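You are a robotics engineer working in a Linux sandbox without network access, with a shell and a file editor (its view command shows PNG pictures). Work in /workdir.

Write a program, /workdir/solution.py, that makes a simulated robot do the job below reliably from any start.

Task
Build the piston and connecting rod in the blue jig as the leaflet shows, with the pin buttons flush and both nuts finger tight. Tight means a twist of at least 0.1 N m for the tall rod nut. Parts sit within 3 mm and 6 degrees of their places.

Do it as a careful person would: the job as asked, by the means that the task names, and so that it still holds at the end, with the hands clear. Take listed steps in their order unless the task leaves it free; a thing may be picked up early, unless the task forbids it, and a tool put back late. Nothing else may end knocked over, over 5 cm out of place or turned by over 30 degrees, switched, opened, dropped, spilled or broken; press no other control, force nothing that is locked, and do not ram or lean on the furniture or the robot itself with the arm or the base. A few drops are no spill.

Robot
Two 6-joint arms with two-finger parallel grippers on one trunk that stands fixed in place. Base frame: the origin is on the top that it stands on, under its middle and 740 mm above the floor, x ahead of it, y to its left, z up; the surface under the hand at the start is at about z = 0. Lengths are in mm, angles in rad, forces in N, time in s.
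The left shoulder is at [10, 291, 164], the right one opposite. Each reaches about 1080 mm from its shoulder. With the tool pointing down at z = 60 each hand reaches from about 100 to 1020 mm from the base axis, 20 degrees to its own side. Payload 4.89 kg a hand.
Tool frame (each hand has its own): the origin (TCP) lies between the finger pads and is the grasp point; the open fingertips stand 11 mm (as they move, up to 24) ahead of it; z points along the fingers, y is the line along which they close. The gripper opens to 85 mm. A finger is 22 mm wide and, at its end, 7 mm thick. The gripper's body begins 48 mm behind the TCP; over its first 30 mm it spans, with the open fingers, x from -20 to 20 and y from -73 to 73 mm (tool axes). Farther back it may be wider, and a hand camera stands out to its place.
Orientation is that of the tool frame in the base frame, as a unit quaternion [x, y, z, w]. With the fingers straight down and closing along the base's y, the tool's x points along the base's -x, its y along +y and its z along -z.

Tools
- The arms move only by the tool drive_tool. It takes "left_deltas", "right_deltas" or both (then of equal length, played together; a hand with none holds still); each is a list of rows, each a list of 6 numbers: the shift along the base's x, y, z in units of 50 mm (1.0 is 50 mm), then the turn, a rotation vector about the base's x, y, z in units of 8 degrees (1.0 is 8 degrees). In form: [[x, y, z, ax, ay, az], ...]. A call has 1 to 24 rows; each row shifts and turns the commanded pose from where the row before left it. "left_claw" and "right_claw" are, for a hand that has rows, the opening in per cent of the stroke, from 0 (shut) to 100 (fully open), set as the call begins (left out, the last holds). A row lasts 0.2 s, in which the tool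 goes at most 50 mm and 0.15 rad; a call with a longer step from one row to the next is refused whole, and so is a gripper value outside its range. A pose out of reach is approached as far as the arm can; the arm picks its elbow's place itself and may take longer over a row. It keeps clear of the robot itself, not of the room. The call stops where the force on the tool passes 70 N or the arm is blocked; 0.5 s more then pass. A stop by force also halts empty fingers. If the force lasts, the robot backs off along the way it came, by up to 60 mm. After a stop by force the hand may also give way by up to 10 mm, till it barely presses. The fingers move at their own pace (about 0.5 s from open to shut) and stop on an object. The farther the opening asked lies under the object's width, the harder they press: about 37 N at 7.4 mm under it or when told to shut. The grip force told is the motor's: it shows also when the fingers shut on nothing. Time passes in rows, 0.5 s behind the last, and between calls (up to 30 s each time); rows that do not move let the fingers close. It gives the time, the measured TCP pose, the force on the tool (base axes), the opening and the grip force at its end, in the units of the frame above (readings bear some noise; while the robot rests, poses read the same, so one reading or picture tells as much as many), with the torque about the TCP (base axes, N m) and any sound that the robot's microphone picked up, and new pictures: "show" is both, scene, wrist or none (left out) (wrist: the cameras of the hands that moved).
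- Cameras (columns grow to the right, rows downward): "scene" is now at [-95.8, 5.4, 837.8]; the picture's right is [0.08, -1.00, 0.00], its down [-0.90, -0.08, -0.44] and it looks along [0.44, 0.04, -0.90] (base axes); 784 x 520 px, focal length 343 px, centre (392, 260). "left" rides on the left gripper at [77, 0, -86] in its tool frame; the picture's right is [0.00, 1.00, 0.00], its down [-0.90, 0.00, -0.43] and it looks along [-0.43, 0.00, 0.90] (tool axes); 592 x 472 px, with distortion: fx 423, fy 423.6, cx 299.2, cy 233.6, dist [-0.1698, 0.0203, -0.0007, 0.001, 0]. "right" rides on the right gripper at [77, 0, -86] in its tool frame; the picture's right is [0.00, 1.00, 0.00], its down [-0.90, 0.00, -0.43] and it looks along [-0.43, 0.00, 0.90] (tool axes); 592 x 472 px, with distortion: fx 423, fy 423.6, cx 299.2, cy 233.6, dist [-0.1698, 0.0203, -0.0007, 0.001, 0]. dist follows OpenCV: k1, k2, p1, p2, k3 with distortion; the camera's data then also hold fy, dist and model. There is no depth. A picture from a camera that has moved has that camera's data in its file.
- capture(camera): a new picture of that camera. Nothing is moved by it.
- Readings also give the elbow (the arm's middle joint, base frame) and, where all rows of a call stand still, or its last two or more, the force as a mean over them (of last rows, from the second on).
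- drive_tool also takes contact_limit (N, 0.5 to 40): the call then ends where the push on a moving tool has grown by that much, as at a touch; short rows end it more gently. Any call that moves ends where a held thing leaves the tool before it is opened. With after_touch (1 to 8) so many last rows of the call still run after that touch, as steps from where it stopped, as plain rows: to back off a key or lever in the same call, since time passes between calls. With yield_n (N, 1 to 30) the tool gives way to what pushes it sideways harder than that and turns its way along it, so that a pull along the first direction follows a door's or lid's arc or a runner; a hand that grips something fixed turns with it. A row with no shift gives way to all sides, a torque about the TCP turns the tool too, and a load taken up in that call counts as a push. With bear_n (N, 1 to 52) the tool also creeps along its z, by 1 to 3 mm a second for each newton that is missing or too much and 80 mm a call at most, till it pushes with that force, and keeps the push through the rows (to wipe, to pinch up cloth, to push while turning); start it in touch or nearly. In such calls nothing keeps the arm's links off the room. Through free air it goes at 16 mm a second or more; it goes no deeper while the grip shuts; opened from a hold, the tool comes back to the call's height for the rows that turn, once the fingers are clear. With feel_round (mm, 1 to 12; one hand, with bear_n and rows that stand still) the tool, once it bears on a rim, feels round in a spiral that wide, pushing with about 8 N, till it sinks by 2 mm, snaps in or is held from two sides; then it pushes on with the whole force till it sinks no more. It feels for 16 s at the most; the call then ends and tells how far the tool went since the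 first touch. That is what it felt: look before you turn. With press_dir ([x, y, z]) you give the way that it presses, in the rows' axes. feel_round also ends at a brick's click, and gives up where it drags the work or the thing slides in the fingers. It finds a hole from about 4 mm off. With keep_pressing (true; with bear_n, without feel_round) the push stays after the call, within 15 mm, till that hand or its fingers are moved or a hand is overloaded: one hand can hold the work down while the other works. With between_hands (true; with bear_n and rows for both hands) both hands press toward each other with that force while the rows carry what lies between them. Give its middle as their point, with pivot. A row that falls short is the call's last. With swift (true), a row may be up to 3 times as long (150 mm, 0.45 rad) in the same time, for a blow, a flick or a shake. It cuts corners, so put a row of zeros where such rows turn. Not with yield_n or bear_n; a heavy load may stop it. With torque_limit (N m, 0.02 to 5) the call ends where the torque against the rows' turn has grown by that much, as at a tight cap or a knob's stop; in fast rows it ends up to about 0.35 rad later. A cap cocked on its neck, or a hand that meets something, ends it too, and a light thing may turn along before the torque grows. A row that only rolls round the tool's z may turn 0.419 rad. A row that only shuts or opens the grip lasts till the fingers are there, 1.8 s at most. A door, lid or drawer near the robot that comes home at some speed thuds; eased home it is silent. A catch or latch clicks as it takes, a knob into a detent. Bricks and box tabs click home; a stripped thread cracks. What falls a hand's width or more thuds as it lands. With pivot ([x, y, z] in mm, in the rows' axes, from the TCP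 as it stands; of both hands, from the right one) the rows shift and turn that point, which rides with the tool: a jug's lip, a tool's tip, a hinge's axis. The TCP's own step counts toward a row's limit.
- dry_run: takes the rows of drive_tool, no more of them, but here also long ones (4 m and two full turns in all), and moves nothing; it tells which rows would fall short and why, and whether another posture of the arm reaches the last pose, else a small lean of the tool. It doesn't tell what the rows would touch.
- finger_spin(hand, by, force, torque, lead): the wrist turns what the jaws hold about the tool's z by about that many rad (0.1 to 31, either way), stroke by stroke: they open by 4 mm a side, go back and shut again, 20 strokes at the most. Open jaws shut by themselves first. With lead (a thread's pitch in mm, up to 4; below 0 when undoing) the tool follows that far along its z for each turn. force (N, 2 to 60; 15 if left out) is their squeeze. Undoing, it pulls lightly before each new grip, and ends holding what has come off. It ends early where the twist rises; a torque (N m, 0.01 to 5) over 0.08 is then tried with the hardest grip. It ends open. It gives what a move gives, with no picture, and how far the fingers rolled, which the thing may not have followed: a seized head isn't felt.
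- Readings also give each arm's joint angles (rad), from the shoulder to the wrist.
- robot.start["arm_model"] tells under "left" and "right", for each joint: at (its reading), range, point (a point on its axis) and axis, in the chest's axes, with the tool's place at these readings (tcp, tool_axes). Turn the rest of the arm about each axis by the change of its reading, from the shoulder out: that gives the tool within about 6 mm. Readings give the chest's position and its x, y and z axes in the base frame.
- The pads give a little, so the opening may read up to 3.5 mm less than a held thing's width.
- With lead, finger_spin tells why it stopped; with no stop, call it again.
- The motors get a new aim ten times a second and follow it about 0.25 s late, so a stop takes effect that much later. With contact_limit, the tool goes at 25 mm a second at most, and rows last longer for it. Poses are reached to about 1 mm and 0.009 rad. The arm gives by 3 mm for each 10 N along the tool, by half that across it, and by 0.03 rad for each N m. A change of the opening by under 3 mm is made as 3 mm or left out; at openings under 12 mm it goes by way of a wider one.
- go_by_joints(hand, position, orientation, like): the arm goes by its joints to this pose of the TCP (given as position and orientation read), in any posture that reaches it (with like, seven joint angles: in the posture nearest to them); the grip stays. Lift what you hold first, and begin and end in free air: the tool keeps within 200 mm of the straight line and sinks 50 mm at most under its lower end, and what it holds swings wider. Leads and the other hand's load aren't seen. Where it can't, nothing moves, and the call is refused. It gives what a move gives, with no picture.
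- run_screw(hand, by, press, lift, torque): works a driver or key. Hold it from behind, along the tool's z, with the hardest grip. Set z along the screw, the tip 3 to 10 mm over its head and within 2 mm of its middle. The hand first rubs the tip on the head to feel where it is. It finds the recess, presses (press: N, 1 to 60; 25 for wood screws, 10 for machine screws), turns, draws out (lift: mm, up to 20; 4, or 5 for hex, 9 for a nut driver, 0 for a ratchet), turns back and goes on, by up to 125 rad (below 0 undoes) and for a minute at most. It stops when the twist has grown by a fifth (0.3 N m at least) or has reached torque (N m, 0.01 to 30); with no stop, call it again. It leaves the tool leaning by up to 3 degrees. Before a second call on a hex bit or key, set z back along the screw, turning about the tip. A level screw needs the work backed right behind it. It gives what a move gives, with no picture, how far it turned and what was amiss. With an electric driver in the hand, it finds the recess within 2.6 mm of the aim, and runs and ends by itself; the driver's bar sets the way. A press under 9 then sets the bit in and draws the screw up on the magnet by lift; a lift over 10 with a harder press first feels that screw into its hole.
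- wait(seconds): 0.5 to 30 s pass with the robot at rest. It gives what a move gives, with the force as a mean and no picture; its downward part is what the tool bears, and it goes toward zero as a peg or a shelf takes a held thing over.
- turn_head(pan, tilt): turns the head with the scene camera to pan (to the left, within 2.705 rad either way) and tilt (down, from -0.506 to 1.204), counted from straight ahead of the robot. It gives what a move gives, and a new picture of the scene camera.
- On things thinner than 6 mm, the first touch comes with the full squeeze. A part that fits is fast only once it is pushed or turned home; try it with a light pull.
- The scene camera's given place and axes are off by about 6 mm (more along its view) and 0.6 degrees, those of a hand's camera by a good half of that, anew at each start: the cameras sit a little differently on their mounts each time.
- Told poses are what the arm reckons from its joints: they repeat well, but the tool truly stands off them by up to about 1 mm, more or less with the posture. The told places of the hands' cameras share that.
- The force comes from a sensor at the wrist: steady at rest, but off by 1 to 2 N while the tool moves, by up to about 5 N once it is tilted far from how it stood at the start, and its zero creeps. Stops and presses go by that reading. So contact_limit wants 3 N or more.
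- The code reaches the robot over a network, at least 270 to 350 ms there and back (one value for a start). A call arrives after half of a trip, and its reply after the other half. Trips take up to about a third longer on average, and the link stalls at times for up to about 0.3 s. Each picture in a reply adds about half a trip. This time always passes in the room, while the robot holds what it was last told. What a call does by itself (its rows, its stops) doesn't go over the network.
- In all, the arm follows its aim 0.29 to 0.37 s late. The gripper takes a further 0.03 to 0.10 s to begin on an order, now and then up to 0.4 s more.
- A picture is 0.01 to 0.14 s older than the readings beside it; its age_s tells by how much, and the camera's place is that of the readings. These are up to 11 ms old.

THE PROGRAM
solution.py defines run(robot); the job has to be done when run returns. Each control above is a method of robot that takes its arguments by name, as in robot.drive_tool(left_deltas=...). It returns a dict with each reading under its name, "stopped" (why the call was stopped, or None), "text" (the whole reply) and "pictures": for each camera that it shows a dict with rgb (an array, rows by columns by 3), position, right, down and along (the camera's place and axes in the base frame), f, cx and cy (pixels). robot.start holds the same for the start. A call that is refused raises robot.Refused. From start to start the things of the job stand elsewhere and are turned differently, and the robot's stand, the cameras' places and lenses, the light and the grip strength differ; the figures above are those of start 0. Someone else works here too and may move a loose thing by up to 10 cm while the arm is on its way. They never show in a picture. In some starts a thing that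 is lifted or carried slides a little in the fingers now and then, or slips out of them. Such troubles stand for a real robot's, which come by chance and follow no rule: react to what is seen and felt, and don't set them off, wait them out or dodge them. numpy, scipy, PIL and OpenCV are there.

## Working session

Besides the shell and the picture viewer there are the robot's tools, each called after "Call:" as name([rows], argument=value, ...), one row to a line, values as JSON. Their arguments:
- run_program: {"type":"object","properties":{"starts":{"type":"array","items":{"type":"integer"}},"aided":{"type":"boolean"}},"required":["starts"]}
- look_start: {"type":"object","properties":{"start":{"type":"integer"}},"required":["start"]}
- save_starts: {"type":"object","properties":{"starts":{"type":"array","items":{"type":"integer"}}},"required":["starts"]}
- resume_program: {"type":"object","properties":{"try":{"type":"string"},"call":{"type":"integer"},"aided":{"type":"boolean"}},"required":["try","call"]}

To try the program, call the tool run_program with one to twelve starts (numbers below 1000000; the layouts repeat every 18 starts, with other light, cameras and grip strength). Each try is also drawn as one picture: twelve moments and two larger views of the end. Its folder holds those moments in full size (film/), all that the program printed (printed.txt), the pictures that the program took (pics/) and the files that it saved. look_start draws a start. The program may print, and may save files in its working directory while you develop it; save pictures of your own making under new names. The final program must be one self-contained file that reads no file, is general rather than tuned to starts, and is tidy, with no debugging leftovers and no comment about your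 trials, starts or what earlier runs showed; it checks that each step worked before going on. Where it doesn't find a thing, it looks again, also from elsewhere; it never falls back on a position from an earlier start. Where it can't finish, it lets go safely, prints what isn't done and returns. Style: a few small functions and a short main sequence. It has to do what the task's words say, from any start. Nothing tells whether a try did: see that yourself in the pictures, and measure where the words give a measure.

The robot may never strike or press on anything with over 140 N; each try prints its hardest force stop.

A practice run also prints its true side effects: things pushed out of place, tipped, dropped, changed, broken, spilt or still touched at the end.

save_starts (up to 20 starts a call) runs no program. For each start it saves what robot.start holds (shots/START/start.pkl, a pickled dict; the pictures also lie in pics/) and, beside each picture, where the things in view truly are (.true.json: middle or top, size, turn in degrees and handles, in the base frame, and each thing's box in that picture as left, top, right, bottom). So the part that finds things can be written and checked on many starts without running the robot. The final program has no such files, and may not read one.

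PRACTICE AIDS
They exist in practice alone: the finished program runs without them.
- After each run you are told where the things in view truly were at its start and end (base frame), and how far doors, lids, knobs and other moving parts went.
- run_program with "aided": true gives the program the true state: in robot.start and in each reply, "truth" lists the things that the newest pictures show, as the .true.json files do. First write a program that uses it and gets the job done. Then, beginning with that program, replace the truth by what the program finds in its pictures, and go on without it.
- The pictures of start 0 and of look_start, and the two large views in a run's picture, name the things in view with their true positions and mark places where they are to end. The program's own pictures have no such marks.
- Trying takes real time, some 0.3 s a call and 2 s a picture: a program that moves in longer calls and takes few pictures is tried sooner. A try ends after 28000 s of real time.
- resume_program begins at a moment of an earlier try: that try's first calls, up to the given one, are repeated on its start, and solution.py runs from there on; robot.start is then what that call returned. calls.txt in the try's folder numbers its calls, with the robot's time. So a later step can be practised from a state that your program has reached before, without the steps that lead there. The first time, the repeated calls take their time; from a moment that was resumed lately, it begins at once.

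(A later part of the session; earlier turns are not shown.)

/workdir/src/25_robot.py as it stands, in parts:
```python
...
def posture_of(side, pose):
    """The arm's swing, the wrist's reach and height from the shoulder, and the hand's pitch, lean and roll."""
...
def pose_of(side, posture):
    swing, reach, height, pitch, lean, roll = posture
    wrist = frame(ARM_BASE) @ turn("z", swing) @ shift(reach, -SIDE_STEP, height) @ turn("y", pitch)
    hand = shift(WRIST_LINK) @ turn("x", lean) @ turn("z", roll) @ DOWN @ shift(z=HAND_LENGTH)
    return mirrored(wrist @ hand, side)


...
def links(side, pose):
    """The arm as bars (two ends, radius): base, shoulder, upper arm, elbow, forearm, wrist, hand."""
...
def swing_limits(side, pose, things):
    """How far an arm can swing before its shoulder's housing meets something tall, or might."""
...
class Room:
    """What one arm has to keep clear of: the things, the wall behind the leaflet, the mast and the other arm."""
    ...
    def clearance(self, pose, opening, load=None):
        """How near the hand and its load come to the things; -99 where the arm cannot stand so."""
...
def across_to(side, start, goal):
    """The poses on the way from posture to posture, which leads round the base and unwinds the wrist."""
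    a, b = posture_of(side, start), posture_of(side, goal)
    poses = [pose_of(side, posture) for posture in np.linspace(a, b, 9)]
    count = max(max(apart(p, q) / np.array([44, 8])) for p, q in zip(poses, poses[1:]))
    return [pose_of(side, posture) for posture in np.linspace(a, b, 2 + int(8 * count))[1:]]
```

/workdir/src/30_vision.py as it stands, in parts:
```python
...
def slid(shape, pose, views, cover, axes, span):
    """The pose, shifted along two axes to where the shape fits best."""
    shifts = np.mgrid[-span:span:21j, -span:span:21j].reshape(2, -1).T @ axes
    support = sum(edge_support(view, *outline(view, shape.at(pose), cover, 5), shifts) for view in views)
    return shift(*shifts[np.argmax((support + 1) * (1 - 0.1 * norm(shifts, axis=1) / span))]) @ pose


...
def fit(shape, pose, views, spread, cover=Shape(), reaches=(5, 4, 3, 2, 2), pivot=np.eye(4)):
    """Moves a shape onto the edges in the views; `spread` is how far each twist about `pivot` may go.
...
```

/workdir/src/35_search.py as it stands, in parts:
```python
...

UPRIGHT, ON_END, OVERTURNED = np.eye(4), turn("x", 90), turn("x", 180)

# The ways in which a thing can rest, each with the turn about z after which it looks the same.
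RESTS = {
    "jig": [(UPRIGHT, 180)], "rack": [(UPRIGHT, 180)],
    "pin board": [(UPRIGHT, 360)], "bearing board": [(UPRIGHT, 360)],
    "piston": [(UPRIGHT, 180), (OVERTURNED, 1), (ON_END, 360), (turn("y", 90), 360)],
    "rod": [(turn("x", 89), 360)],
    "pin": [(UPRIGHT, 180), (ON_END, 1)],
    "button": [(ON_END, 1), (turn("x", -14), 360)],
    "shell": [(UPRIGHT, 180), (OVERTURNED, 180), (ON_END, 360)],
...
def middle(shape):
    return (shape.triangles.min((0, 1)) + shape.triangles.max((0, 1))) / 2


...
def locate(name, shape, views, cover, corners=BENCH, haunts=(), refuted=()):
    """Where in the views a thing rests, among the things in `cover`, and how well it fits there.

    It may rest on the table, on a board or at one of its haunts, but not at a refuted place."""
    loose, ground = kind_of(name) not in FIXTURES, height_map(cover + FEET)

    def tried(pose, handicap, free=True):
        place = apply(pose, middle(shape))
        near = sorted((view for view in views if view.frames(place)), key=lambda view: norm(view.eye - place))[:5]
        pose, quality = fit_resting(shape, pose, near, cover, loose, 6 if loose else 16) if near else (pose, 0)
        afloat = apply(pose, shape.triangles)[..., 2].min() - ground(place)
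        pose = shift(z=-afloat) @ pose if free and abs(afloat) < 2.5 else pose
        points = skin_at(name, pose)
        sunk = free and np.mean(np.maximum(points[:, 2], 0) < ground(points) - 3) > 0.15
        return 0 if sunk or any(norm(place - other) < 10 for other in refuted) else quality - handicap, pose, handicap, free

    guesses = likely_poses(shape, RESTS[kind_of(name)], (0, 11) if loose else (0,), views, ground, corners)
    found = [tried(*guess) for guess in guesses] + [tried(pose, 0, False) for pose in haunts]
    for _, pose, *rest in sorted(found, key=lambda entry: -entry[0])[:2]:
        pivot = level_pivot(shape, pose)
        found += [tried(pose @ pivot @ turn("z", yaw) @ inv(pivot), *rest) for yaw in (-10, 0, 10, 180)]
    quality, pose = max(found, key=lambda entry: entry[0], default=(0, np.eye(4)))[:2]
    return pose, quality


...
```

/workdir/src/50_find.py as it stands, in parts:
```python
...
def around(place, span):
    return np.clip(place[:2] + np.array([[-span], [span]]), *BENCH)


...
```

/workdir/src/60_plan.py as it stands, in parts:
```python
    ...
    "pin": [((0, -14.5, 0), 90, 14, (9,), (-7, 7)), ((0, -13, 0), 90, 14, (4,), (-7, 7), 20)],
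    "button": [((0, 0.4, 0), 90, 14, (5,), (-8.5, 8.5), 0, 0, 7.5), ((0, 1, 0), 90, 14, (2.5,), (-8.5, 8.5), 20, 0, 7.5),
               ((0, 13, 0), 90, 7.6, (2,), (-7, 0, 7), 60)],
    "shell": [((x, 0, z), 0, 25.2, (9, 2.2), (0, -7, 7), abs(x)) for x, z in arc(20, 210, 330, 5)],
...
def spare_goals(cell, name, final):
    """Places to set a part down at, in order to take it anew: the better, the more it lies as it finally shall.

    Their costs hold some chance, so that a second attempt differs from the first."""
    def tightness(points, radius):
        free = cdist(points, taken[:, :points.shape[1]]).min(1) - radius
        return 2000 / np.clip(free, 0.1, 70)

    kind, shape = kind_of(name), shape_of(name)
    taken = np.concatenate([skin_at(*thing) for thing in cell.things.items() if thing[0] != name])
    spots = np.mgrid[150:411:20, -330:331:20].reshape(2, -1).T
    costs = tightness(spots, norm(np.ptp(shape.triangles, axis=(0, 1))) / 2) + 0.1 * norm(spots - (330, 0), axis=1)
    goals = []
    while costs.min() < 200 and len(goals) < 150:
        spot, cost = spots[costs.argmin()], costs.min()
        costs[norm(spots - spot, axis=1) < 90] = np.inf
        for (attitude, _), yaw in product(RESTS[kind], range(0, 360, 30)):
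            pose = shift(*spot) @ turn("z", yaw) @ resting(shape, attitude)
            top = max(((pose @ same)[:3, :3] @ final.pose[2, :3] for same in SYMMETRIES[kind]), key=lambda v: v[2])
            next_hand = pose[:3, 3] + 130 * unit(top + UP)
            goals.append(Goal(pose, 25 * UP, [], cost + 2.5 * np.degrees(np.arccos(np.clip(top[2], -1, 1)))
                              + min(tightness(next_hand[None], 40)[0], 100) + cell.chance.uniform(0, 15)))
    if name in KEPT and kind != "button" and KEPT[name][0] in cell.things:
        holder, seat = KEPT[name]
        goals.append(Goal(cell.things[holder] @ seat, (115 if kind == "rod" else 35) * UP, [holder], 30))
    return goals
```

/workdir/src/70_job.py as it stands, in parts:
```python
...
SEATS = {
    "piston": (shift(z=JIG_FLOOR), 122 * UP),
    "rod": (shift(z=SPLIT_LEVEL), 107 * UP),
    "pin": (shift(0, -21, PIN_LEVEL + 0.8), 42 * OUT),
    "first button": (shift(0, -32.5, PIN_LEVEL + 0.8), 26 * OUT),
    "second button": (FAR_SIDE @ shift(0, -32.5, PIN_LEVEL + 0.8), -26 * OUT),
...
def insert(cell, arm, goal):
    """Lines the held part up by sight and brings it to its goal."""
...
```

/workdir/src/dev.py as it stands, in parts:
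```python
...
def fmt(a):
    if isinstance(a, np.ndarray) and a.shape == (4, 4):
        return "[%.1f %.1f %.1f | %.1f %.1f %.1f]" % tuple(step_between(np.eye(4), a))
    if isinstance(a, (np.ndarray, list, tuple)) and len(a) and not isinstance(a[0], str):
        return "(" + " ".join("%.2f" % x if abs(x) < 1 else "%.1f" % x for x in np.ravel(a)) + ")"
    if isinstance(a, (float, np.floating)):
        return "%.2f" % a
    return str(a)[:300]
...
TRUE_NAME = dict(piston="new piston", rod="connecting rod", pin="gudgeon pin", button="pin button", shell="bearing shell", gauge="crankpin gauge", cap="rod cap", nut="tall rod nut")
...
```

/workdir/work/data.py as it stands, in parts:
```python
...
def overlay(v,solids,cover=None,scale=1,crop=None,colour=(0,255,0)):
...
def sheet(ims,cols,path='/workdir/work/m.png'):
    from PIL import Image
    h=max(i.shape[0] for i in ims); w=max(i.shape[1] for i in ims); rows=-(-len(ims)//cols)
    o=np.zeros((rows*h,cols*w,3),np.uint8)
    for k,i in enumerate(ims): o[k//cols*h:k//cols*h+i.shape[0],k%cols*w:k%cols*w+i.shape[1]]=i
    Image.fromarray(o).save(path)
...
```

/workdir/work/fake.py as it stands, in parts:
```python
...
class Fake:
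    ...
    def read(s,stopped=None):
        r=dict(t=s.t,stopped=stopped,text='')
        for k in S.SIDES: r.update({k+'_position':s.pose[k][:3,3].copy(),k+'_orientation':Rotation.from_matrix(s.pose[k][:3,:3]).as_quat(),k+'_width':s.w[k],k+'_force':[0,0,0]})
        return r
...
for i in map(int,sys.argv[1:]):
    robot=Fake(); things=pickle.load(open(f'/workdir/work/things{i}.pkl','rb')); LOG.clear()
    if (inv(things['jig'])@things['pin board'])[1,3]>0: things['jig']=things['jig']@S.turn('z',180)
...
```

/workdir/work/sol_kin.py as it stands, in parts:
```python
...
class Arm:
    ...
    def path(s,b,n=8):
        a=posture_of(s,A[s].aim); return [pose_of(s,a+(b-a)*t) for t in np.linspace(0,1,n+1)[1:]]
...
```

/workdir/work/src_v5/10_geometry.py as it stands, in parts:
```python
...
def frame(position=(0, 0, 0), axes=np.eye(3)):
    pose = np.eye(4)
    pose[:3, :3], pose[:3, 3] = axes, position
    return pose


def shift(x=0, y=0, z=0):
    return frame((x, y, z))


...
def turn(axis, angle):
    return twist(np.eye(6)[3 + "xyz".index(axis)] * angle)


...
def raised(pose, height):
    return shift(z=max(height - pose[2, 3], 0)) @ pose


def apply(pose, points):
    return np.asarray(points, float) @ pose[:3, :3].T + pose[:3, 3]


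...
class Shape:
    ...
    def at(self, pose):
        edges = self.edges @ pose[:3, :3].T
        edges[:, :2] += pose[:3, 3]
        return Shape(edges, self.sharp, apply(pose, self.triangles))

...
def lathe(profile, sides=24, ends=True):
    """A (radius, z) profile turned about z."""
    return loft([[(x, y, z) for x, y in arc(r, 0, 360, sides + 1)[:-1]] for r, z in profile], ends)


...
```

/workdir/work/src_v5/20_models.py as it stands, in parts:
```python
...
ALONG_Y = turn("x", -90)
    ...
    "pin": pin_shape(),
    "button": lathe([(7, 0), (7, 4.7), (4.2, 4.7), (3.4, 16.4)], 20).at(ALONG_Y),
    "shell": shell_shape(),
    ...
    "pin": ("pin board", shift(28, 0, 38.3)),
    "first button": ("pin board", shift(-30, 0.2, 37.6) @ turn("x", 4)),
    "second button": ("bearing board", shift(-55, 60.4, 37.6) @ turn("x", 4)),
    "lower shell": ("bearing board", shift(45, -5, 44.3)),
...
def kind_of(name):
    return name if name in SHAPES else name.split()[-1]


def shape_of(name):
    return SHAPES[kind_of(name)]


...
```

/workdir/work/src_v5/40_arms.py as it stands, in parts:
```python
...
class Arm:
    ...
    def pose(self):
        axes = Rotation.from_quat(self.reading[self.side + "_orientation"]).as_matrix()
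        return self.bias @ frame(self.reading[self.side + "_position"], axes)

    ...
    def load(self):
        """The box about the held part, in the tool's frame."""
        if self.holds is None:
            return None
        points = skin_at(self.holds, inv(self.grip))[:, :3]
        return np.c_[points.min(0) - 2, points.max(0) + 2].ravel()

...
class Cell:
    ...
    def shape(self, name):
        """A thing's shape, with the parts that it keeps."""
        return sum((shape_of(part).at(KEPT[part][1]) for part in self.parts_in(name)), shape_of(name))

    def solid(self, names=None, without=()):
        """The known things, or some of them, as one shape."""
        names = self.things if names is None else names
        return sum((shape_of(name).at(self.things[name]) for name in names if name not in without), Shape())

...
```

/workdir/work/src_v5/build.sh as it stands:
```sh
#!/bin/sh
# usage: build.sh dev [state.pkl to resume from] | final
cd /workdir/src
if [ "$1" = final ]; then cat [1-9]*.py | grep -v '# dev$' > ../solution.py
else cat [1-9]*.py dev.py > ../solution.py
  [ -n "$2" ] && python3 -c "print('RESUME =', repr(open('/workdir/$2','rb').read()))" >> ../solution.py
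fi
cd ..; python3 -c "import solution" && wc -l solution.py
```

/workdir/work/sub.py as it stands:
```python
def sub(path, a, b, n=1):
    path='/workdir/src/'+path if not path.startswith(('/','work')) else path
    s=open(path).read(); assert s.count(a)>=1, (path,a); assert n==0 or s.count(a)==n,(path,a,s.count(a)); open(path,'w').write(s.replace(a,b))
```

```bash
cd /workdir; cat > work/p1.py <<'EOF'
import sys; sys.path.insert(0,'/workdir/work')
from sub import sub
# button model
sub('20_models.py', '''lathe([(7, 0), (7, 4.7), (4.2, 4.7), (3.4, 16.4)], 20).at(ALONG_Y)''',
    '''lathe([(6, 0), (7, 1), (7, 5), (3.85, 5), (3.85, 16), (3, 17)], 20).at(ALONG_Y)''')
sub('20_models.py', 'shift(-30, 0.2, 37.6)', 'shift(-30, -0.8, 37.4)')
sub('20_models.py', 'shift(-55, 60.4, 37.6)', 'shift(-55, 59.4, 37.4)')
sub('60_plan.py', '''[((0, 0.4, 0), 90, 14, (5,), (-8.5, 8.5), 0, 0, 7.5), ((0, 1, 0), 90, 14, (2.5,), (-8.5, 8.5), 20, 0, 7.5),
               ((0, 13, 0), 90, 7.6, (2,), (-7, 0, 7), 60)],''',
'''[((0, 1.4, 0), 90, 14, (5,), (-8.5, 8.5), 0, 0, 7.5),
               ((0, 2, 0), 90, 14, (2.5,), (-8.5, 8.5), 20, 0, 7.5), ((0, 13.5, 0), 90, 7.7, (2,), (-7, 0, 7), 60)],''')
# tipped set-down
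sub('60_plan.py', '''        for (attitude, _), yaw in product(RESTS[kind], range(0, 360, 30)):
''', '''        for attitude, yaw in product(attitudes, range(0, 360, 30)):
''')
sub('60_plan.py', '''    kind, shape = kind_of(name), shape_of(name)
    taken =''', '''    kind, shape = kind_of(name), shape_of(name)
    attitudes = [LYING_BUTTON, TOPPLING_BUTTON] if kind == "button" else [attitude for attitude, _ in RESTS[kind]]
    taken =''')
sub('35_search.py', '''UPRIGHT, ON_END, OVERTURNED = np.eye(4), turn("x", 90), turn("x", 180)
''', '''UPRIGHT, ON_END, OVERTURNED = np.eye(4), turn("x", 90), turn("x", 180)
LYING_BUTTON, TOPPLING_BUTTON = turn("x", -16), turn("x", 20)
''')
sub('35_search.py', '''(turn("x", -14), 360)''', '''(LYING_BUTTON, 360)''')
sub('35_search.py', '''for yaw in (-10, 0, 10, 180)]''', '''for yaw in (-10, 0, 10, 90, 180, 270)]''')
EOF
python3 work/p1.py; src/build.sh dev
cat > work/t_loose.py <<'EOF'
"""list views in which a loose button is in the truth"""
import sys,glob,pickle,numpy as np
for run in sys.argv[1:]:
    out=[]
    for p in sorted(glob.glob(f'/workdir/runs/{run}/views/*.pkl')):
        d=pickle.load(open(p,'rb'))
        for t in d['truth']:
            if t['name']=='pin button' and 'centre' in t and t['centre'][2]<30 and not d['holds']:
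                eye=d['meta']['pose'][:3,3]
                out.append((int(p[-7:-4]),tuple(t['centre']),t['tilt'],t['yaw'],int(np.linalg.norm(eye-t['centre']))))
    last=None
    print(run)
    for n,c,tilt,yaw,dist in out:
        if (c,tilt)!=last: print('\n  ',c,tilt,yaw,end=': ')
        last=(c,tilt); print(f'{n}({dist})',end=' ')
    print()
EOF
python3 work/t_loose.py 026_start39 026_start42 026_start48 026_start43 | cut -c1-220 | head -70
```

```text
1930 solution.py
026_start39

   (410.0, 30.0, 6.0) 74 -85.0: 27(177) 28(171) 
   (278.0, 41.0, 10.0) 119 61.0: 30(147) 31(316) 32(434) 33(288) 34(352) 35(287) 36(329) 37(207) 38(245) 39(434) 40(435) 41(469) 42(469) 43(220) 44(322) 45(177) 46(425) 47(228) 48(228) 49(175) 
   (280.0, 28.0, 9.0) 180 78.0: 50(426) 51(222) 52(322) 53(176) 
   (409.0, 30.0, 9.0) 180 78.0: 55(177) 56(176) 
   (408.0, 29.0, 9.0) 180 78.0: 58(176) 59(175) 
   (388.0, 129.0, 9.0) 180 79.0: 61(175) 62(177) 
   (411.0, 29.0, 9.0) 180 78.0: 64(176) 65(177) 
   (409.0, 29.0, 9.0) 180 77.0: 67(175) 68(175) 70(176) 71(176) 73(175) 74(176) 
   (409.0, 30.0, 9.0) 180 77.0: 76(176) 
026_start42

   (392.0, 110.0, 6.0) 74 -35.0: 27(170) 28(175) 
   (301.0, 69.0, 9.0) 180 -51.0: 30(160) 31(322) 32(429) 33(218) 34(218) 35(172) 
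   (391.0, 110.0, 9.0) 180 -51.0: 37(172) 38(171) 
   (152.0, -150.0, 9.0) 180 -49.0: 40(170) 41(173) 
   (390.0, 110.0, 9.0) 180 -49.0: 43(171) 44(172) 
   (392.0, 110.0, 9.0) 180 -48.0: 46(170) 47(171) 49(170) 50(171) 52(170) 53(170) 55(170) 56(171) 
   (391.0, 110.0, 9.0) 180 -47.0: 58(170) 59(171) 
   (352.0, 210.0, 9.0) 180 -47.0: 61(171) 62(170) 
   (392.0, 110.0, 9.0) 180 -46.0: 64(170) 
026_start48

   (230.0, 30.0, 9.0) 180 139.0: 29(145) 30(319) 31(431) 32(221) 33(319) 34(177) 
   (372.0, 191.0, 9.0) 180 139.0: 36(176) 37(170) 
   (370.0, 190.0, 9.0) 180 139.0: 39(169) 40(169) 
   (150.0, 90.0, 9.0) 180 138.0: 42(168) 43(169) 
   (150.0, 89.0, 9.0) 180 138.0: 45(167) 46(168) 
   (151.0, 89.0, 9.0) 180 138.0: 48(167) 49(170) 
   (370.0, 190.0, 9.0) 180 138.0: 51(169) 52(169) 
   (369.0, 189.0, 9.0) 180 138.0: 54(169) 55(168) 
   (152.0, 89.0, 9.0) 180 138.0: 57(167) 58(170) 
   (369.0, 191.0, 9.0) 180 138.0: 60(168) 61(169) 
   (149.0, 90.0, 9.0) 180 138.0: 63(168) 64(168) 
   (148.0, 90.0, 9.0) 180 138.0: 66(168) 
026_start43
```

```bash
cd /workdir; cat > work/t_loc.py <<'EOF'
"""t_loc.py run name x,y views : locate a part in saved views"""
import sys,numpy as np,time
sys.path.insert(0,'/workdir/work'); from dv import *
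run,name=sys.argv[1],sys.argv[2]; xy=np.array(eval(sys.argv[3])+(0,),float)
ims=[]
for group in sys.argv[4:]:
    vs=[get(run,int(n)) for n in group.split(',')]; views=[v for v,_ in vs]; d=vs[-1][1]
    t=time.time(); pose,q=S.locate(name,S.shape_of(name),views,solid(d,[name]),S.around(xy,20 if len(views)>1 else 140))
    c=S.apply(pose,S.middle(S.shape_of(name)))
    print(group,S.fmt(pose),'centre',c.round(1),'axis y',pose[:3,1].round(2),'q %.2f'%q,'%.1fs'%(time.time()-t))
    for v in views: ims.append(overlay(v,[S.shape_of(name).at(pose)],None,4,(c,45))[::-1,::-1])
sheet(ims,4)
EOF
export OMP_NUM_THREADS=1 OPENBLAS_NUM_THREADS=1
python3 work/t_loc.py 026_start39 "first button" 278,41 43,44 47,48 51,52;  cp work/m.png work/m1.png; python3 work/t_loc.py 026_start48 "first button" 230,30 31 32,33;python3 work/t_loc.py 026_start42 "first button" 301,69 32 33,34; python3 work/t_loc.py 026_start39 "first button" 410,30 27,28
```

```text
43,44 [278.3 36.5 0.0 | 89.8 7.7 7.7] centre [278.3  36.5   8.5] axis y [ 0. -0.  1.] q 0.44 1.9s
47,48 [278.3 36.5 0.0 | 89.8 -7.8 -7.8] centre [278.3  36.5   8.5] axis y [0. 0. 1.] q 0.42 1.6s
51,52 [280.7 27.9 0.0 | 69.3 69.2 69.2] centre [280.7  27.9   8.5] axis y [ 0. -0.  1.] q 0.67 1.9s
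31 [228.4 31.4 0.0 | 69.2 69.4 69.4] centre [228.4  31.4   8.5] axis y [-0. -0.  1.] q 0.62 0.9s
32,33 [228.7 29.1 0.0 | 89.7 -8.1 -8.1] centre [228.7  29.1   8.5] axis y [ 0. -0.  1.] q 0.65 1.7s
32 [300.3 72.8 0.0 | 0.2 127.2 127.2] centre [300.3  72.8   8.5] axis y [-0. -0.  1.] q 0.56 0.9s
33,34 [299.5 69.5 0.2 | 88.3 1.1 -1.1] centre [299.7  69.8   8.7] axis y [0.02 0.03 1.  ] q 0.64 1.8s
27,28 [414.4 36.9 8.1 | -6.7 -19.4 148.3] centre [410.3  29.8   5.8] axis y [-0.49 -0.83 -0.26] q 0.63 2.3s
```

View /workdir/work/m1.png

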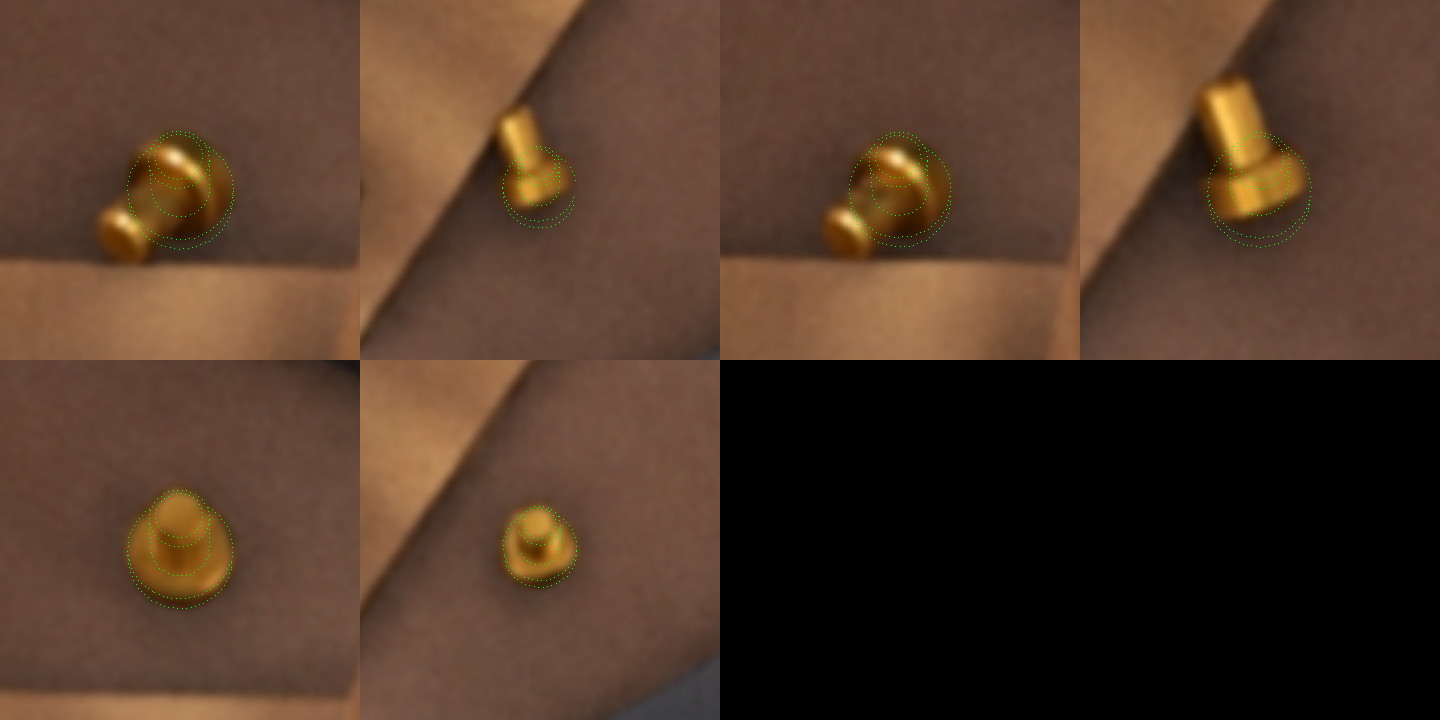

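```bash
cd /workdir; cat > work/t_tumble.py <<'EOF'
import sys,numpy as np,time
sys.path.insert(0,'/workdir/work'); from dv import *
from scipy.spatial.transform import Rotation
from numpy.linalg import inv
def tumbled(shape, pose, views, cover):
    place, pivot = S.apply(pose, S.middle(shape)), S.frame(S.middle(shape))
    found = [(S.frame(place, axes) @ inv(pivot), 0) for axes in Rotation.create_group("I").as_matrix()]
    for count, reaches in ((60, (10, 7, 5, 3)), (8, (6, 5, 4, 3, 2, 2))):
        found = [S.fit(shape, pose, views, (5, 5, 5, 30, 30, 30), cover, reaches, pivot) for pose, _ in found[:count]]
        found.sort(key=lambda r: -r[1])
    print('   ', [round(q,2) for _,q in found])
    return found[0]
ims=[]
for run,name,xy,group in eval(sys.argv[1]):
    xy=np.array(xy+(0,),float)
    vs=[get(run,n) for n in group]; views=[v for v,_ in vs]; d=vs[-1][1]; shape=S.shape_of(name); cover=solid(d,[name])
    pose,q=S.locate(name,shape,views,cover,S.around(xy,20))
    print(run,group,'locate',S.apply(pose,S.middle(shape)).round(1),'q %.2f'%q,[(t['centre'],t['tilt']) for t in d['truth'] if t['name']==S.TRUE_NAME[S.kind_of(name)] and 'centre' in t and np.linalg.norm(t['centre'][:2]-xy[:2])<40])
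    t=time.time(); pose,q=tumbled(shape,pose,views,cover)
    c=S.apply(pose,S.middle(shape))
    print('    tumbled centre',c.round(1),'axis y',pose[:3,1].round(2),'z',pose[:3,2].round(2),'q %.2f'%q,'%.1fs'%(time.time()-t))
    for v in views: ims.append(overlay(v,[shape.at(pose)],None,3,(c,55))[::-1,::-1])
sheet(ims,4)
EOF
export OMP_NUM_THREADS=1 OPENBLAS_NUM_THREADS=1
grep -B2 "closely" runs/026_start45/log.txt | grep -A2 -m14 pic | tail -32 | cut -c1-100 | tr '\n' ';'; echo;  grep -B2 "closely" runs/026_start40/log.txt | head -24| cut -c1-100 | tr '\n' ';'; cat > /tmp/q.py <<'EOF'
import glob,pickle
for run,nm in (('026_start45','bearing shell'),('026_start40','new piston')):
    last=None
    for p in sorted(glob.glob(f'/workdir/runs/{run}/views/*.pkl'))[:75]:
        d=pickle.load(open(p,'rb'))
        s=[(tuple(t['centre']),t['tilt']) for t in d['truth'] if t['name']==nm and 'centre' in t and (nm!='bearing shell' or t['centre'][2]<20)]
        if s and s!=last: print(run,p[-7:-4],s)
        last=s or last
EOF
echo; python3 /tmp/q.py
```

```text
 158.8 pic 19 right; 164.5 pic 20 right; 164.5 closely piston [397.5 -152.1 0.0 | -0.0 0.0 36.4] 0.83;--; 661.3 pic 44 right; 667.0 pic 45 right; 667.0 closely upper shell [301.0 -323.5 36.2 | 0.0 -0.0 77.2] 0.29;--; 679.5 pic 46 right; 685.1 pic 47 right; 685.1 closely upper shell [301.4 -326.4 36.2 | -0.0 -0.0 77.9] 0.29;--; 725.2 pic 52 right; 730.8 pic 53 right; 730.8 closely upper shell [297.6 -323.4 36.2 | -0.0 -0.0 77.7] 0.29;--; 745.3 pic 54 right; 751.3 pic 55 right; 751.3 closely upper shell [300.6 -324.1 36.2 | -0.0 -0.0 78.0] 0.29;--; 833.1 pic 64 right; 838.8 pic 65 right; 838.8 closely upper shell [315.4 -322.8 13.7 | 133.7 115.6 4.7] 0.27;--; 863.7 pic 66 right; 869.3 pic 67 right; 869.3 closely upper shell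 [301.5 -324.0 36.2 | 0.0 -0.0 75.5] 0.29;--;
 267.4 pic 21 left; 273.1 pic 22 left; 273.1 closely piston [267.4 -70.3 199.4 | 0.0 0.1 1.6] 0.19;--; 404.9 pic 39 right; 410.5 pic 40 right; 410.5 closely piston [266.3 -70.0 199.5 | 0.2 -0.0 -177.9] 0.16;--; 535.1 pic 57 right; 540.7 pic 58 right; 540.7 closely piston [267.0 -70.7 199.4 | 0.0 0.1 -3.5] 0.17;--; 668.3 pic 75 right; 674.0 pic 76 right; 674.0 closely piston [266.5 -70.3 199.3 | 0.2 -0.0 -179.7] 0.16;--; 801.7 pic 93 right; 807.3 pic 94 right; 807.3 closely piston [269.3 -67.9 199.3 | 0.2 -0.0 -178.1] 0.16;--; 902.0 pic 107 right; 907.6 pic 108 right; 907.6 closely piston [407.4 -339.5 10.9 | -0.0 0.0 -126.0] 0.14;--;
026_start40 001 [((383.0, -116.0, 24.0), 0)]
026_start40 018 [((274.0, -69.0, 181.0), 0)]
026_start40 019 [((272.0, -69.0, 182.0), 2)]
026_start40 020 [((274.0, -64.0, 65.0), 12)]
```

```bash
cd /workdir; export OMP_NUM_THREADS=1 OPENBLAS_NUM_THREADS=1; python3 work/t_tumble.py '[("026_start39","first button",(278,41),(43,44)),("026_start39","first button",(278,41),(47,48)),("026_start45","upper shell",(305,-323),(44,45)),("026_start45","upper shell",(305,-323),(64,65)),("026_start40","piston",(274,-64),(21,22)),("026_start48","first button",(230,30),(32,33))]'
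```

```text
026_start39 (43, 44) locate [278.3  36.5   8.5] q 0.44 [([278.0, 41.0, 10.0], 119)]
    [np.float32(0.62), np.float32(0.51), np.float32(0.51), np.float32(0.5), np.float32(0.46), np.float32(0.45), np.float32(0.44), np.float32(0.43)]
    tumbled centre [278.7  41.2   9.4] axis y [0.13 0.89 0.44] z [ 0.04 -0.44  0.89] q 0.62 2.1s
026_start39 (47, 48) locate [278.3  36.5   8.5] q 0.42 [([278.0, 41.0, 10.0], 119)]
    [np.float32(0.46), np.float32(0.46), np.float32(0.46), np.float32(0.44), np.float32(0.44), np.float32(0.4), np.float32(0.4), np.float32(0.38)]
    tumbled centre [278.8  39.9   7.2] axis y [ 0.38 -0.31 -0.87] z [-0.52  0.71 -0.48] q 0.46 2.2s
026_start45 (44, 45) locate [ 305.8 -325.5   24.4] q 0.58 [([306.0, -325.0, 24.0], 7)]
    [np.float32(0.58), np.float32(0.58), np.float32(0.4), np.float32(0.37), np.float32(0.32), np.float32(0.32), np.float32(0.31), np.float32(0.3)]
    tumbled centre [ 305.7 -325.5   24.3] axis y [ 0.22  0.97 -0.  ] z [ 0.11 -0.03  0.99] q 0.58 4.5s
026_start45 (64, 65) locate [ 305.6 -325.5   24.4] q 0.58 [([306.0, -325.0, 24.0], 7)]
    [np.float32(0.59), np.float32(0.58), np.float32(0.39), np.float32(0.37), np.float32(0.35), np.float32(0.35), np.float32(0.33), np.float32(0.3)]
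    tumbled centre [ 305.6 -325.5   25.2] axis y [0.22 0.97 0.  ] z [ 0.12 -0.03  0.99] q 0.59 4.4s
026_start40 (21, 22) locate [ 0.  0. 24.] q 0.00 [([274.0, -64.0, 65.0], 12)]
    [np.float64(0.39), np.float64(0.34), np.float64(0.33), np.float64(0.3), np.float64(0.29), np.float64(0.29), np.float64(0.28), np.float64(0.27)]
    tumbled centre [ 0.6  3.1 24.2] axis y [ 0.82 -0.26 -0.51] z [-0.57 -0.38 -0.73] q 0.39 1.8s
026_start48 (32, 33) locate [228.7  29.1   8.5] q 0.65 [([230.0, 30.0, 9.0], 180)]
    [np.float32(0.58), np.float32(0.56), np.float32(0.56), np.float32(0.55), np.float32(0.54), np.float32(0.53), np.float32(0.47), np.float32(0.43)]
    tumbled centre [228.5  29.2   9.8] axis y [-0.09  0.1   0.99] z [0.99 0.09 0.08] q 0.58 1.6s
```

View /workdir/work/m.png

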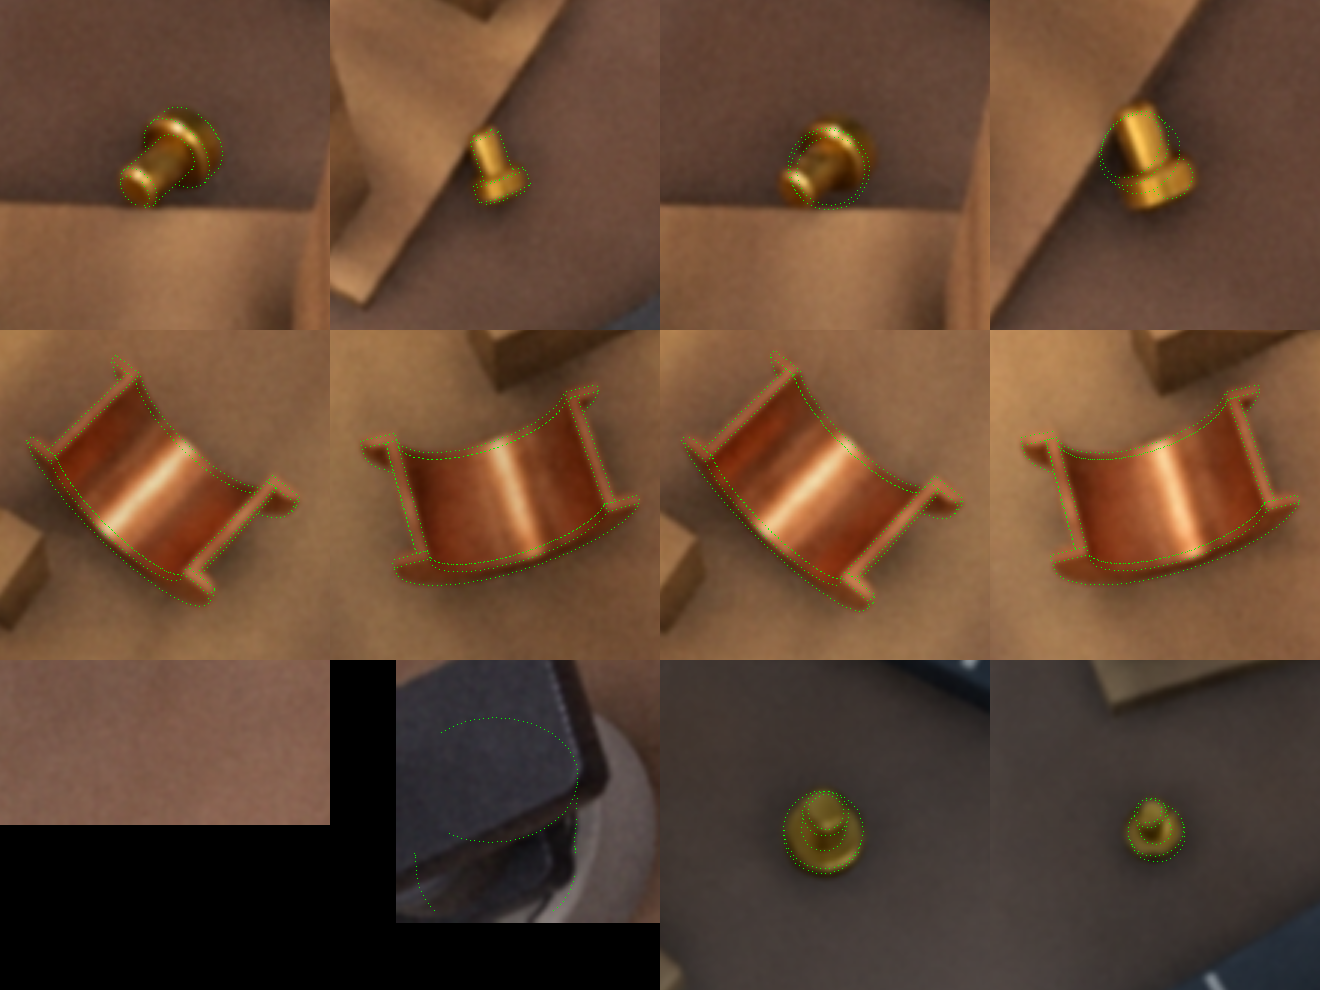

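```bash
cd /workdir; export OMP_NUM_THREADS=1 OPENBLAS_NUM_THREADS=1; python3 - <<'EOF'
s=open('work/t_tumble.py').read()
s=s.replace('''    found = [(S.frame(place, axes) @ inv(pivot), 0) for axes in Rotation.create_group("I").as_matrix()]
    for count, reaches in ((60, (10, 7, 5, 3)), (8, (6, 5, 4, 3, 2, 2))):
        found = [S.fit(shape, pose, views, (5, 5, 5, 30, 30, 30), cover, reaches, pivot) for pose, _ in found[:count]]
''','''    found = [(S.frame(place, axes) @ inv(pivot), 0) for axes in Rotation.create_group("I").as_matrix()]
    for count, reaches in ((60, (8, 6, 4, 3)), (10, (6, 5, 4, 3, 2, 2))):
        found = [S.fit(shape, S.slid(shape, pose, views, cover, S.LEVEL, 8), views, (5, 5, 5, 30, 30, 30), cover, reaches, pivot) for pose, _ in found[:count]]
''').replace("round(q,2) for","round(float(q),2) for").replace("pose,q=S.locate(name,shape,views,cover,S.around(xy,20))","pose,q=S.locate(name,shape,views,cover,S.around(xy,20),[d['things']['jig']@S.SEATS[name][0]] if name=='piston' else [])")
open('work/t_tumble.py','w').write(s)
EOF
python3 work/t_tumble.py '[("026_start39","first button",(278,41),(43,44)),("026_start39","first button",(278,41),(47,48)),("026_start45","upper shell",(305,-323),(44,45)),("026_start40","piston",(274,-64),(20,)),("026_start40","piston",(274,-64),(21,22)),("026_start48","first button",(230,30),(32,33))]'; sed -n '/===== piston/,+22p' runs/026_start40/log.txt | cut -c1-150 | tail -12;  grep -A14 "does not go in" runs/026_start40/log.txt | cut -c1-150 | head -40
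```

```text
026_start39 (43, 44) locate [278.3  36.5   8.5] q 0.44 [([278.0, 41.0, 10.0], 119)]
    [0.65, 0.63, 0.63, 0.5, 0.47, 0.46, 0.46, 0.42, 0.41, 0.4]
    tumbled centre [278.5  41.6  10.6] axis y [0.1  0.88 0.46] z [ 0.85 -0.31  0.42] q 0.65 2.6s
026_start39 (47, 48) locate [278.3  36.5   8.5] q 0.42 [([278.0, 41.0, 10.0], 119)]
    [0.48, 0.47, 0.46, 0.46, 0.46, 0.45, 0.45, 0.45, 0.43, 0.43]
    tumbled centre [276.7  38.    7.9] axis y [-0.38  0.4   0.84] z [-0.18  0.86 -0.49] q 0.48 2.6s
026_start45 (44, 45) locate [ 305.8 -325.5   24.4] q 0.58 [([306.0, -325.0, 24.0], 7)]
    [0.58, 0.5, 0.39, 0.37, 0.36, 0.34, 0.34, 0.31, 0.31, 0.29]
    tumbled centre [ 305.7 -325.5   24.3] axis y [ 0.22  0.97 -0.  ] z [ 0.11 -0.03  0.99] q 0.58 5.8s
026_start40 (20,) locate [274.3 -70.5  60.2] q 0.55 [([274.0, -64.0, 65.0], 12)]
    [0.66, 0.62, 0.57, 0.55, 0.51, 0.49, 0.48, 0.47, 0.47, 0.45]
    tumbled centre [276.8 -68.9  61.9] axis y [-0.19  0.98  0.05] z [ 0.11  0.07 -0.99] q 0.66 2.3s
026_start40 (21, 22) locate [273.  -69.6  65.8] q 0.60 [([274.0, -64.0, 65.0], 12)]
    [0.61, 0.6, 0.59, 0.58, 0.55, 0.53, 0.5, 0.5, 0.48, 0.48]
    tumbled centre [273.  -69.6  67.6] axis y [ 0.15  0.99 -0.08] z [-0.02 -0.08 -1.  ] q 0.61 4.2s
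026_start48 (32, 33) locate [228.7  29.1   8.5] q 0.65 [([230.0, 30.0, 9.0], 180)]
    [0.61, 0.56, 0.56, 0.55, 0.54, 0.5, 0.49, 0.49, 0.48, 0.46]
    tumbled centre [228.8  29.1   8.3] axis y [-0.01 -0.    1.  ] z [1.   0.09 0.01] q 0.61 2.1s
 177.3 feed piston (-0.67 -1.3 0.00) 3.25 (0.40 0.90 0.30) 
 180.4 feed piston (-1.5 -0.09 -0.00) 2.15 (0.40 0.10 -0.50) 
 183.4 feed piston (-0.83 1.3 -0.00) 3.25 (-0.50 -0.90 -0.70) 
 186.2 feed piston (1.3 2.7 -0.00) 5.15 (0.10 -1.1 -0.50) 
 189.4 feed piston (2.7 -1.3 0.00) 5.25 (-0.60 1.2 1.6) 
 192.7 feed piston (-1.3 -2.7 0.00) 4.15 (0.60 1.2 0.20) 
 195.9 feed piston (-2.7 1.3 -0.00) 3.85 (2.0 -0.40 -0.20) 
 203.0 pic 19 left TRUE-belief (-0.99 -0.74 -0.25) tilt 2 yaw -90.00
 203.0 in hand piston (-0.50 -0.20 0.46 0.55 -1.3 0.23) -> (-0.18 -0.07 0.91) 0.73
 203.0 sighted jig [0.3 0.3 0.1 | -0.0 0.0 -0.2] 0.64
 216.9 feed piston (0.00 0.00 0.00) 3.68 (-0.20 -0.40 -0.70) 
 219.9 feed piston (0.67 1.3 -0.00) 4.18 (-0.40 -1.1 -0.20) 
 251.8 SETBACK the piston does not go in
 254.0 STOP left [271.7 -68.0 240.4 | 177.2 30.0 -1.6] stopped in row 3 (left hand): the held thing left the tool; the commanded pose is now the measu
 254.0 SETBACK the left arm did not get there (stopped in row 3 (left hand): the held thing left the tool; the commanded pose is now the measured o)
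 260.2 pic 20 left
 260.2 locate piston [266.5 -68.2 199.6 | -0.2 0.1 178.6] 0.31
 267.4 pic 21 left
 273.1 pic 22 left
 273.1 closely piston [267.4 -70.3 199.4 | 0.0 0.1 1.6] 0.19
 273.1 locate piston [250.5 -127.2 38.0 | -1.8 90.0 1.8] 0.16
 283.2 pic 23 left
 286.7 pic 24 left
 295.8 pic 25 right
 299.3 pic 26 right
 299.3 locate piston [266.7 -68.1 200.6 | -0.1 0.1 163.6] 0.20
 312.1 pic 27 left
```

```bash
cd /workdir; export OMP_NUM_THREADS=1 OPENBLAS_NUM_THREADS=1; cat > /tmp/q.py <<'EOF'
import sys,numpy as np
sys.path.insert(0,'/workdir/work'); from dv import *
v,d=get('026_start45',70)
P=d['poses']; print({k:(S.fmt(p),S.posture_of(k,p).round()) for k,p in P.items()})
things=d['things']; sw=S.swing_limits('right',P['right'],things); print(sw)
room=S.Room('right',things,sw,S.links('left',P['left']))
for swing in (20,120):
    goal=S.pose_of('right',(swing,330,600,0,0,0)); start=P['right']
    print('start',room.clearance(start,85),'goal',room.clearance(goal,85))
    for h in np.arange(327,600,60):
        way=[S.raised(start,h)]+S.across_to('right',S.raised(start,h),S.raised(goal,h))
        print(h,[int(room.clearance(p,85)) for p in way])
print(S.fmt(things['leaflet']))
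EOF
python3 /tmp/q.py; awk '$1>880 && $1<912' runs/026_start45/moves.txt | cut -c1-150
```

```text
{'left': ('[510.0 440.7 522.0 | -31.3 177.1 0.4]', array([ 20., 330., 600.,  -0.,   0.,   0.])), 'right': ('[-164.8 -176.3 327.0 | -168.6 -45.1 -22.5]', array([-120.,  224.,  397.,    0.,   15.,  -89.]))}
(np.float64(-165.0), np.float64(165.0))
start 99.0 goal 99.0
327 [99, 99, 99, 99, -99, -99, -99, -99, 99, 99, 99, 99, 99, 99, 99, 99, 99, 99, 99, 99, 99, 99, 99, 99, 99, 99, 99, 99, 99, 99]
387 [99, 99, 99, 99, -99, -99, 99, 99, 99, 99, 99, 99, 99, 99, 99, 99, 99, 99, 99, 99, 99, 99, 99, 99, 99, 99, 99, 99, 99, 99]
447 [99, 99, 99, 99, -99, -99, 99, 99, 99, 99, 99, 99, 99, 99, 99, 99, 99, 99, 99, 99, 99, 99, 99, 99, 99, 99, 99, 99, 99, 99]
507 [99, 99, 99, 99, -99, -99, 99, 99, 99, 99, 99, 99, 99, 99, 99, 99, 99, 99, 99, 99, 99, 99, 99, 99, 99, 99, 99, 99, 99, 99]
567 [99, 99, 99, 99, -99, 99, 99, 99, 99, 99, 99, 99, 99, 99, 99, 99, 99, 99, 99, 99, 99, 99, 99, 99, 99, 99, 99, 99, 99, 99]
start 99.0 goal 99.0
327 [99, 99, 99, 99, -99, -99, 99, 99, 99, 99, 99, 99, 99, 99, 99, 99, 99, 99, 99, 99, 99, 99, 99, 99, 99, 99, 99, 99, 99, 99, 99, 99, 99, 99, 99, 99, 99, 99, 99, 99, 99, 99, 99]
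387 [99, 99, 99, 99, -99, -99, 99, 99, 99, 99, 99, 99, 99, 99, 99, 99, 99, 99, 99, 99, 99, 99, 99, 99, 99, 99, 99, 99, 99, 99, 99, 99, 99, 99, 99, 99, 99, 99, 99, 99, 99, 99, 99]
447 [99, 99, 99, 99, -99, 99, 99, 99, 99, 99, 99, 99, 99, 99, 99, 99, 99, 99, 99, 99, 99, 99, 99, 99, 99, 99, 99, 99, 99, 99, 99, 99, 99, 99, 99, 99, 99, 99, 99, 99, 99, 99, 99]
507 [99, 99, 99, 99, -99, 99, 99, 99, 99, 99, 99, 99, 99, 99, 99, 99, 99, 99, 99, 99, 99, 99, 99, 99, 99, 99, 99, 99, 99, 99, 99, 99, 99, 99, 99, 99, 99, 99, 99, 99, 99, 99, 99]
567 [99, 99, 99, 99, 99, 99, 99, 99, 99, 99, 99, 99, 99, 99, 99, 99, 99, 99, 99, 99, 99, 99, 99, 99, 99, 99, 99, 99, 99, 99, 99, 99, 99, 99, 99, 99, 99, 99, 99, 99, 99, 99, 99]
[614.9 70.0 1.3 | -0.0 0.0 -0.2]
 888.6 right n10 [560.0 -277.9 327.2 | 119.6 -119.2 15.5] miss (-0.04 -0.00 0.21 0.21 0.02 0.16) F (0.30 -0.50 -0.10) w 84.8   BORE pis -1.4 pin -1.4 
 893.3 right n12 [223.6 -174.8 327.2 | 148.6 -85.8 19.5] miss (-0.38 0.08 0.21 0.13 -0.06 0.01) F (0.60 -0.70 -0.20) w 84.8   BORE pis -1.4 pin -1.4 b
 898.2 right n14 [-164.8 -176.3 327.0 | -168.6 -45.1 -22.5] miss (0.30 -0.23 0.01 0.20 -0.17 -0.07) F (0.00 -1.1 0.30) w 84.8   BORE pis -1.4 pin -1.4
 902.5 right n1 [-164.7 -176.4 346.6 | -168.6 -45.1 -22.4] miss (0.25 -0.21 -0.40 0.07 0.03 -0.03) F (-0.10 -0.60 -0.20) w 84.8 {'contact_limit': 15} 
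 904.5 right n1 [-164.9 -176.1 387.2 | -168.5 -45.0 -22.3] miss (0.05 0.09 0.21 0.18 0.06 -0.01) F (-0.10 -0.30 0.00) w 84.8   BORE pis -1.4 pin -1.4 
 909.0 right n17 [325.8 -250.6 327.3 | 148.6 -85.5 19.4] miss (-0.72 -0.42 0.31 0.07 0.11 0.19) F (0.00 -0.10 -0.20) w 84.8   BORE pis -1.4 pin -1.4 b
```

```bash
cd /workdir; cat work/boards.py | head -30; python3 work/boards.py $(ls runs | grep -E "^0(20|22|26)") 2>&1 | cut -c1-200; grep -n "take.*button" -A4 runs/026_start43/log.txt | cut -c1-170 | head -30
```

```text
import sys,glob,pickle,numpy as np
for run in sys.argv[1:]:
    last={}; out=[]
    for f in sorted(glob.glob(run+'/views/*.pkl')):
        d=pickle.load(open(f,'rb'))
        for t in d['truth']:
            if t['name'] in ('pin board','bearing board','rod rack'):
                p=np.r_[t['centre'][:2],t['yaw']]
                if t['name'] in last and abs(p-last[t['name']]).max()>1.5: out.append('%s@%s %s'%(t['name'][:3],f[-7:-4],(p-last[t['name']]).astype(int)))
                last[t['name']]=p
    print(run[5:],'; '.join(out))
tart19 
tart20 
tart23 
tart25 
tart26 
tart30 
tart19 
tart20 
tart23 
tart25 
tart30 
tart4 
tart39 
tart40 
tart42 
tart43 
tart45 
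tart47 
tart48 
tart50 
tart51 
80: 330.3 take first button left [-10.2 -5.5 17.7 | -111.0 114.9 -37.7] 28 8.50 (30.0 21.5)
81- 330.3 pic 25 left
82- 330.3 confirm pin board [0.4 1.1 0.1 | -0.0 0.0 -0.2] 0.74
83- 330.3 confirm first button [0.1 0.0 0.0 | -0.0 -0.0 -0.1] 0.77
84- 351.6 pic 26 left TRUE-belief (-0.65 -0.97 4.1) tilt 119 yaw 137.00
```

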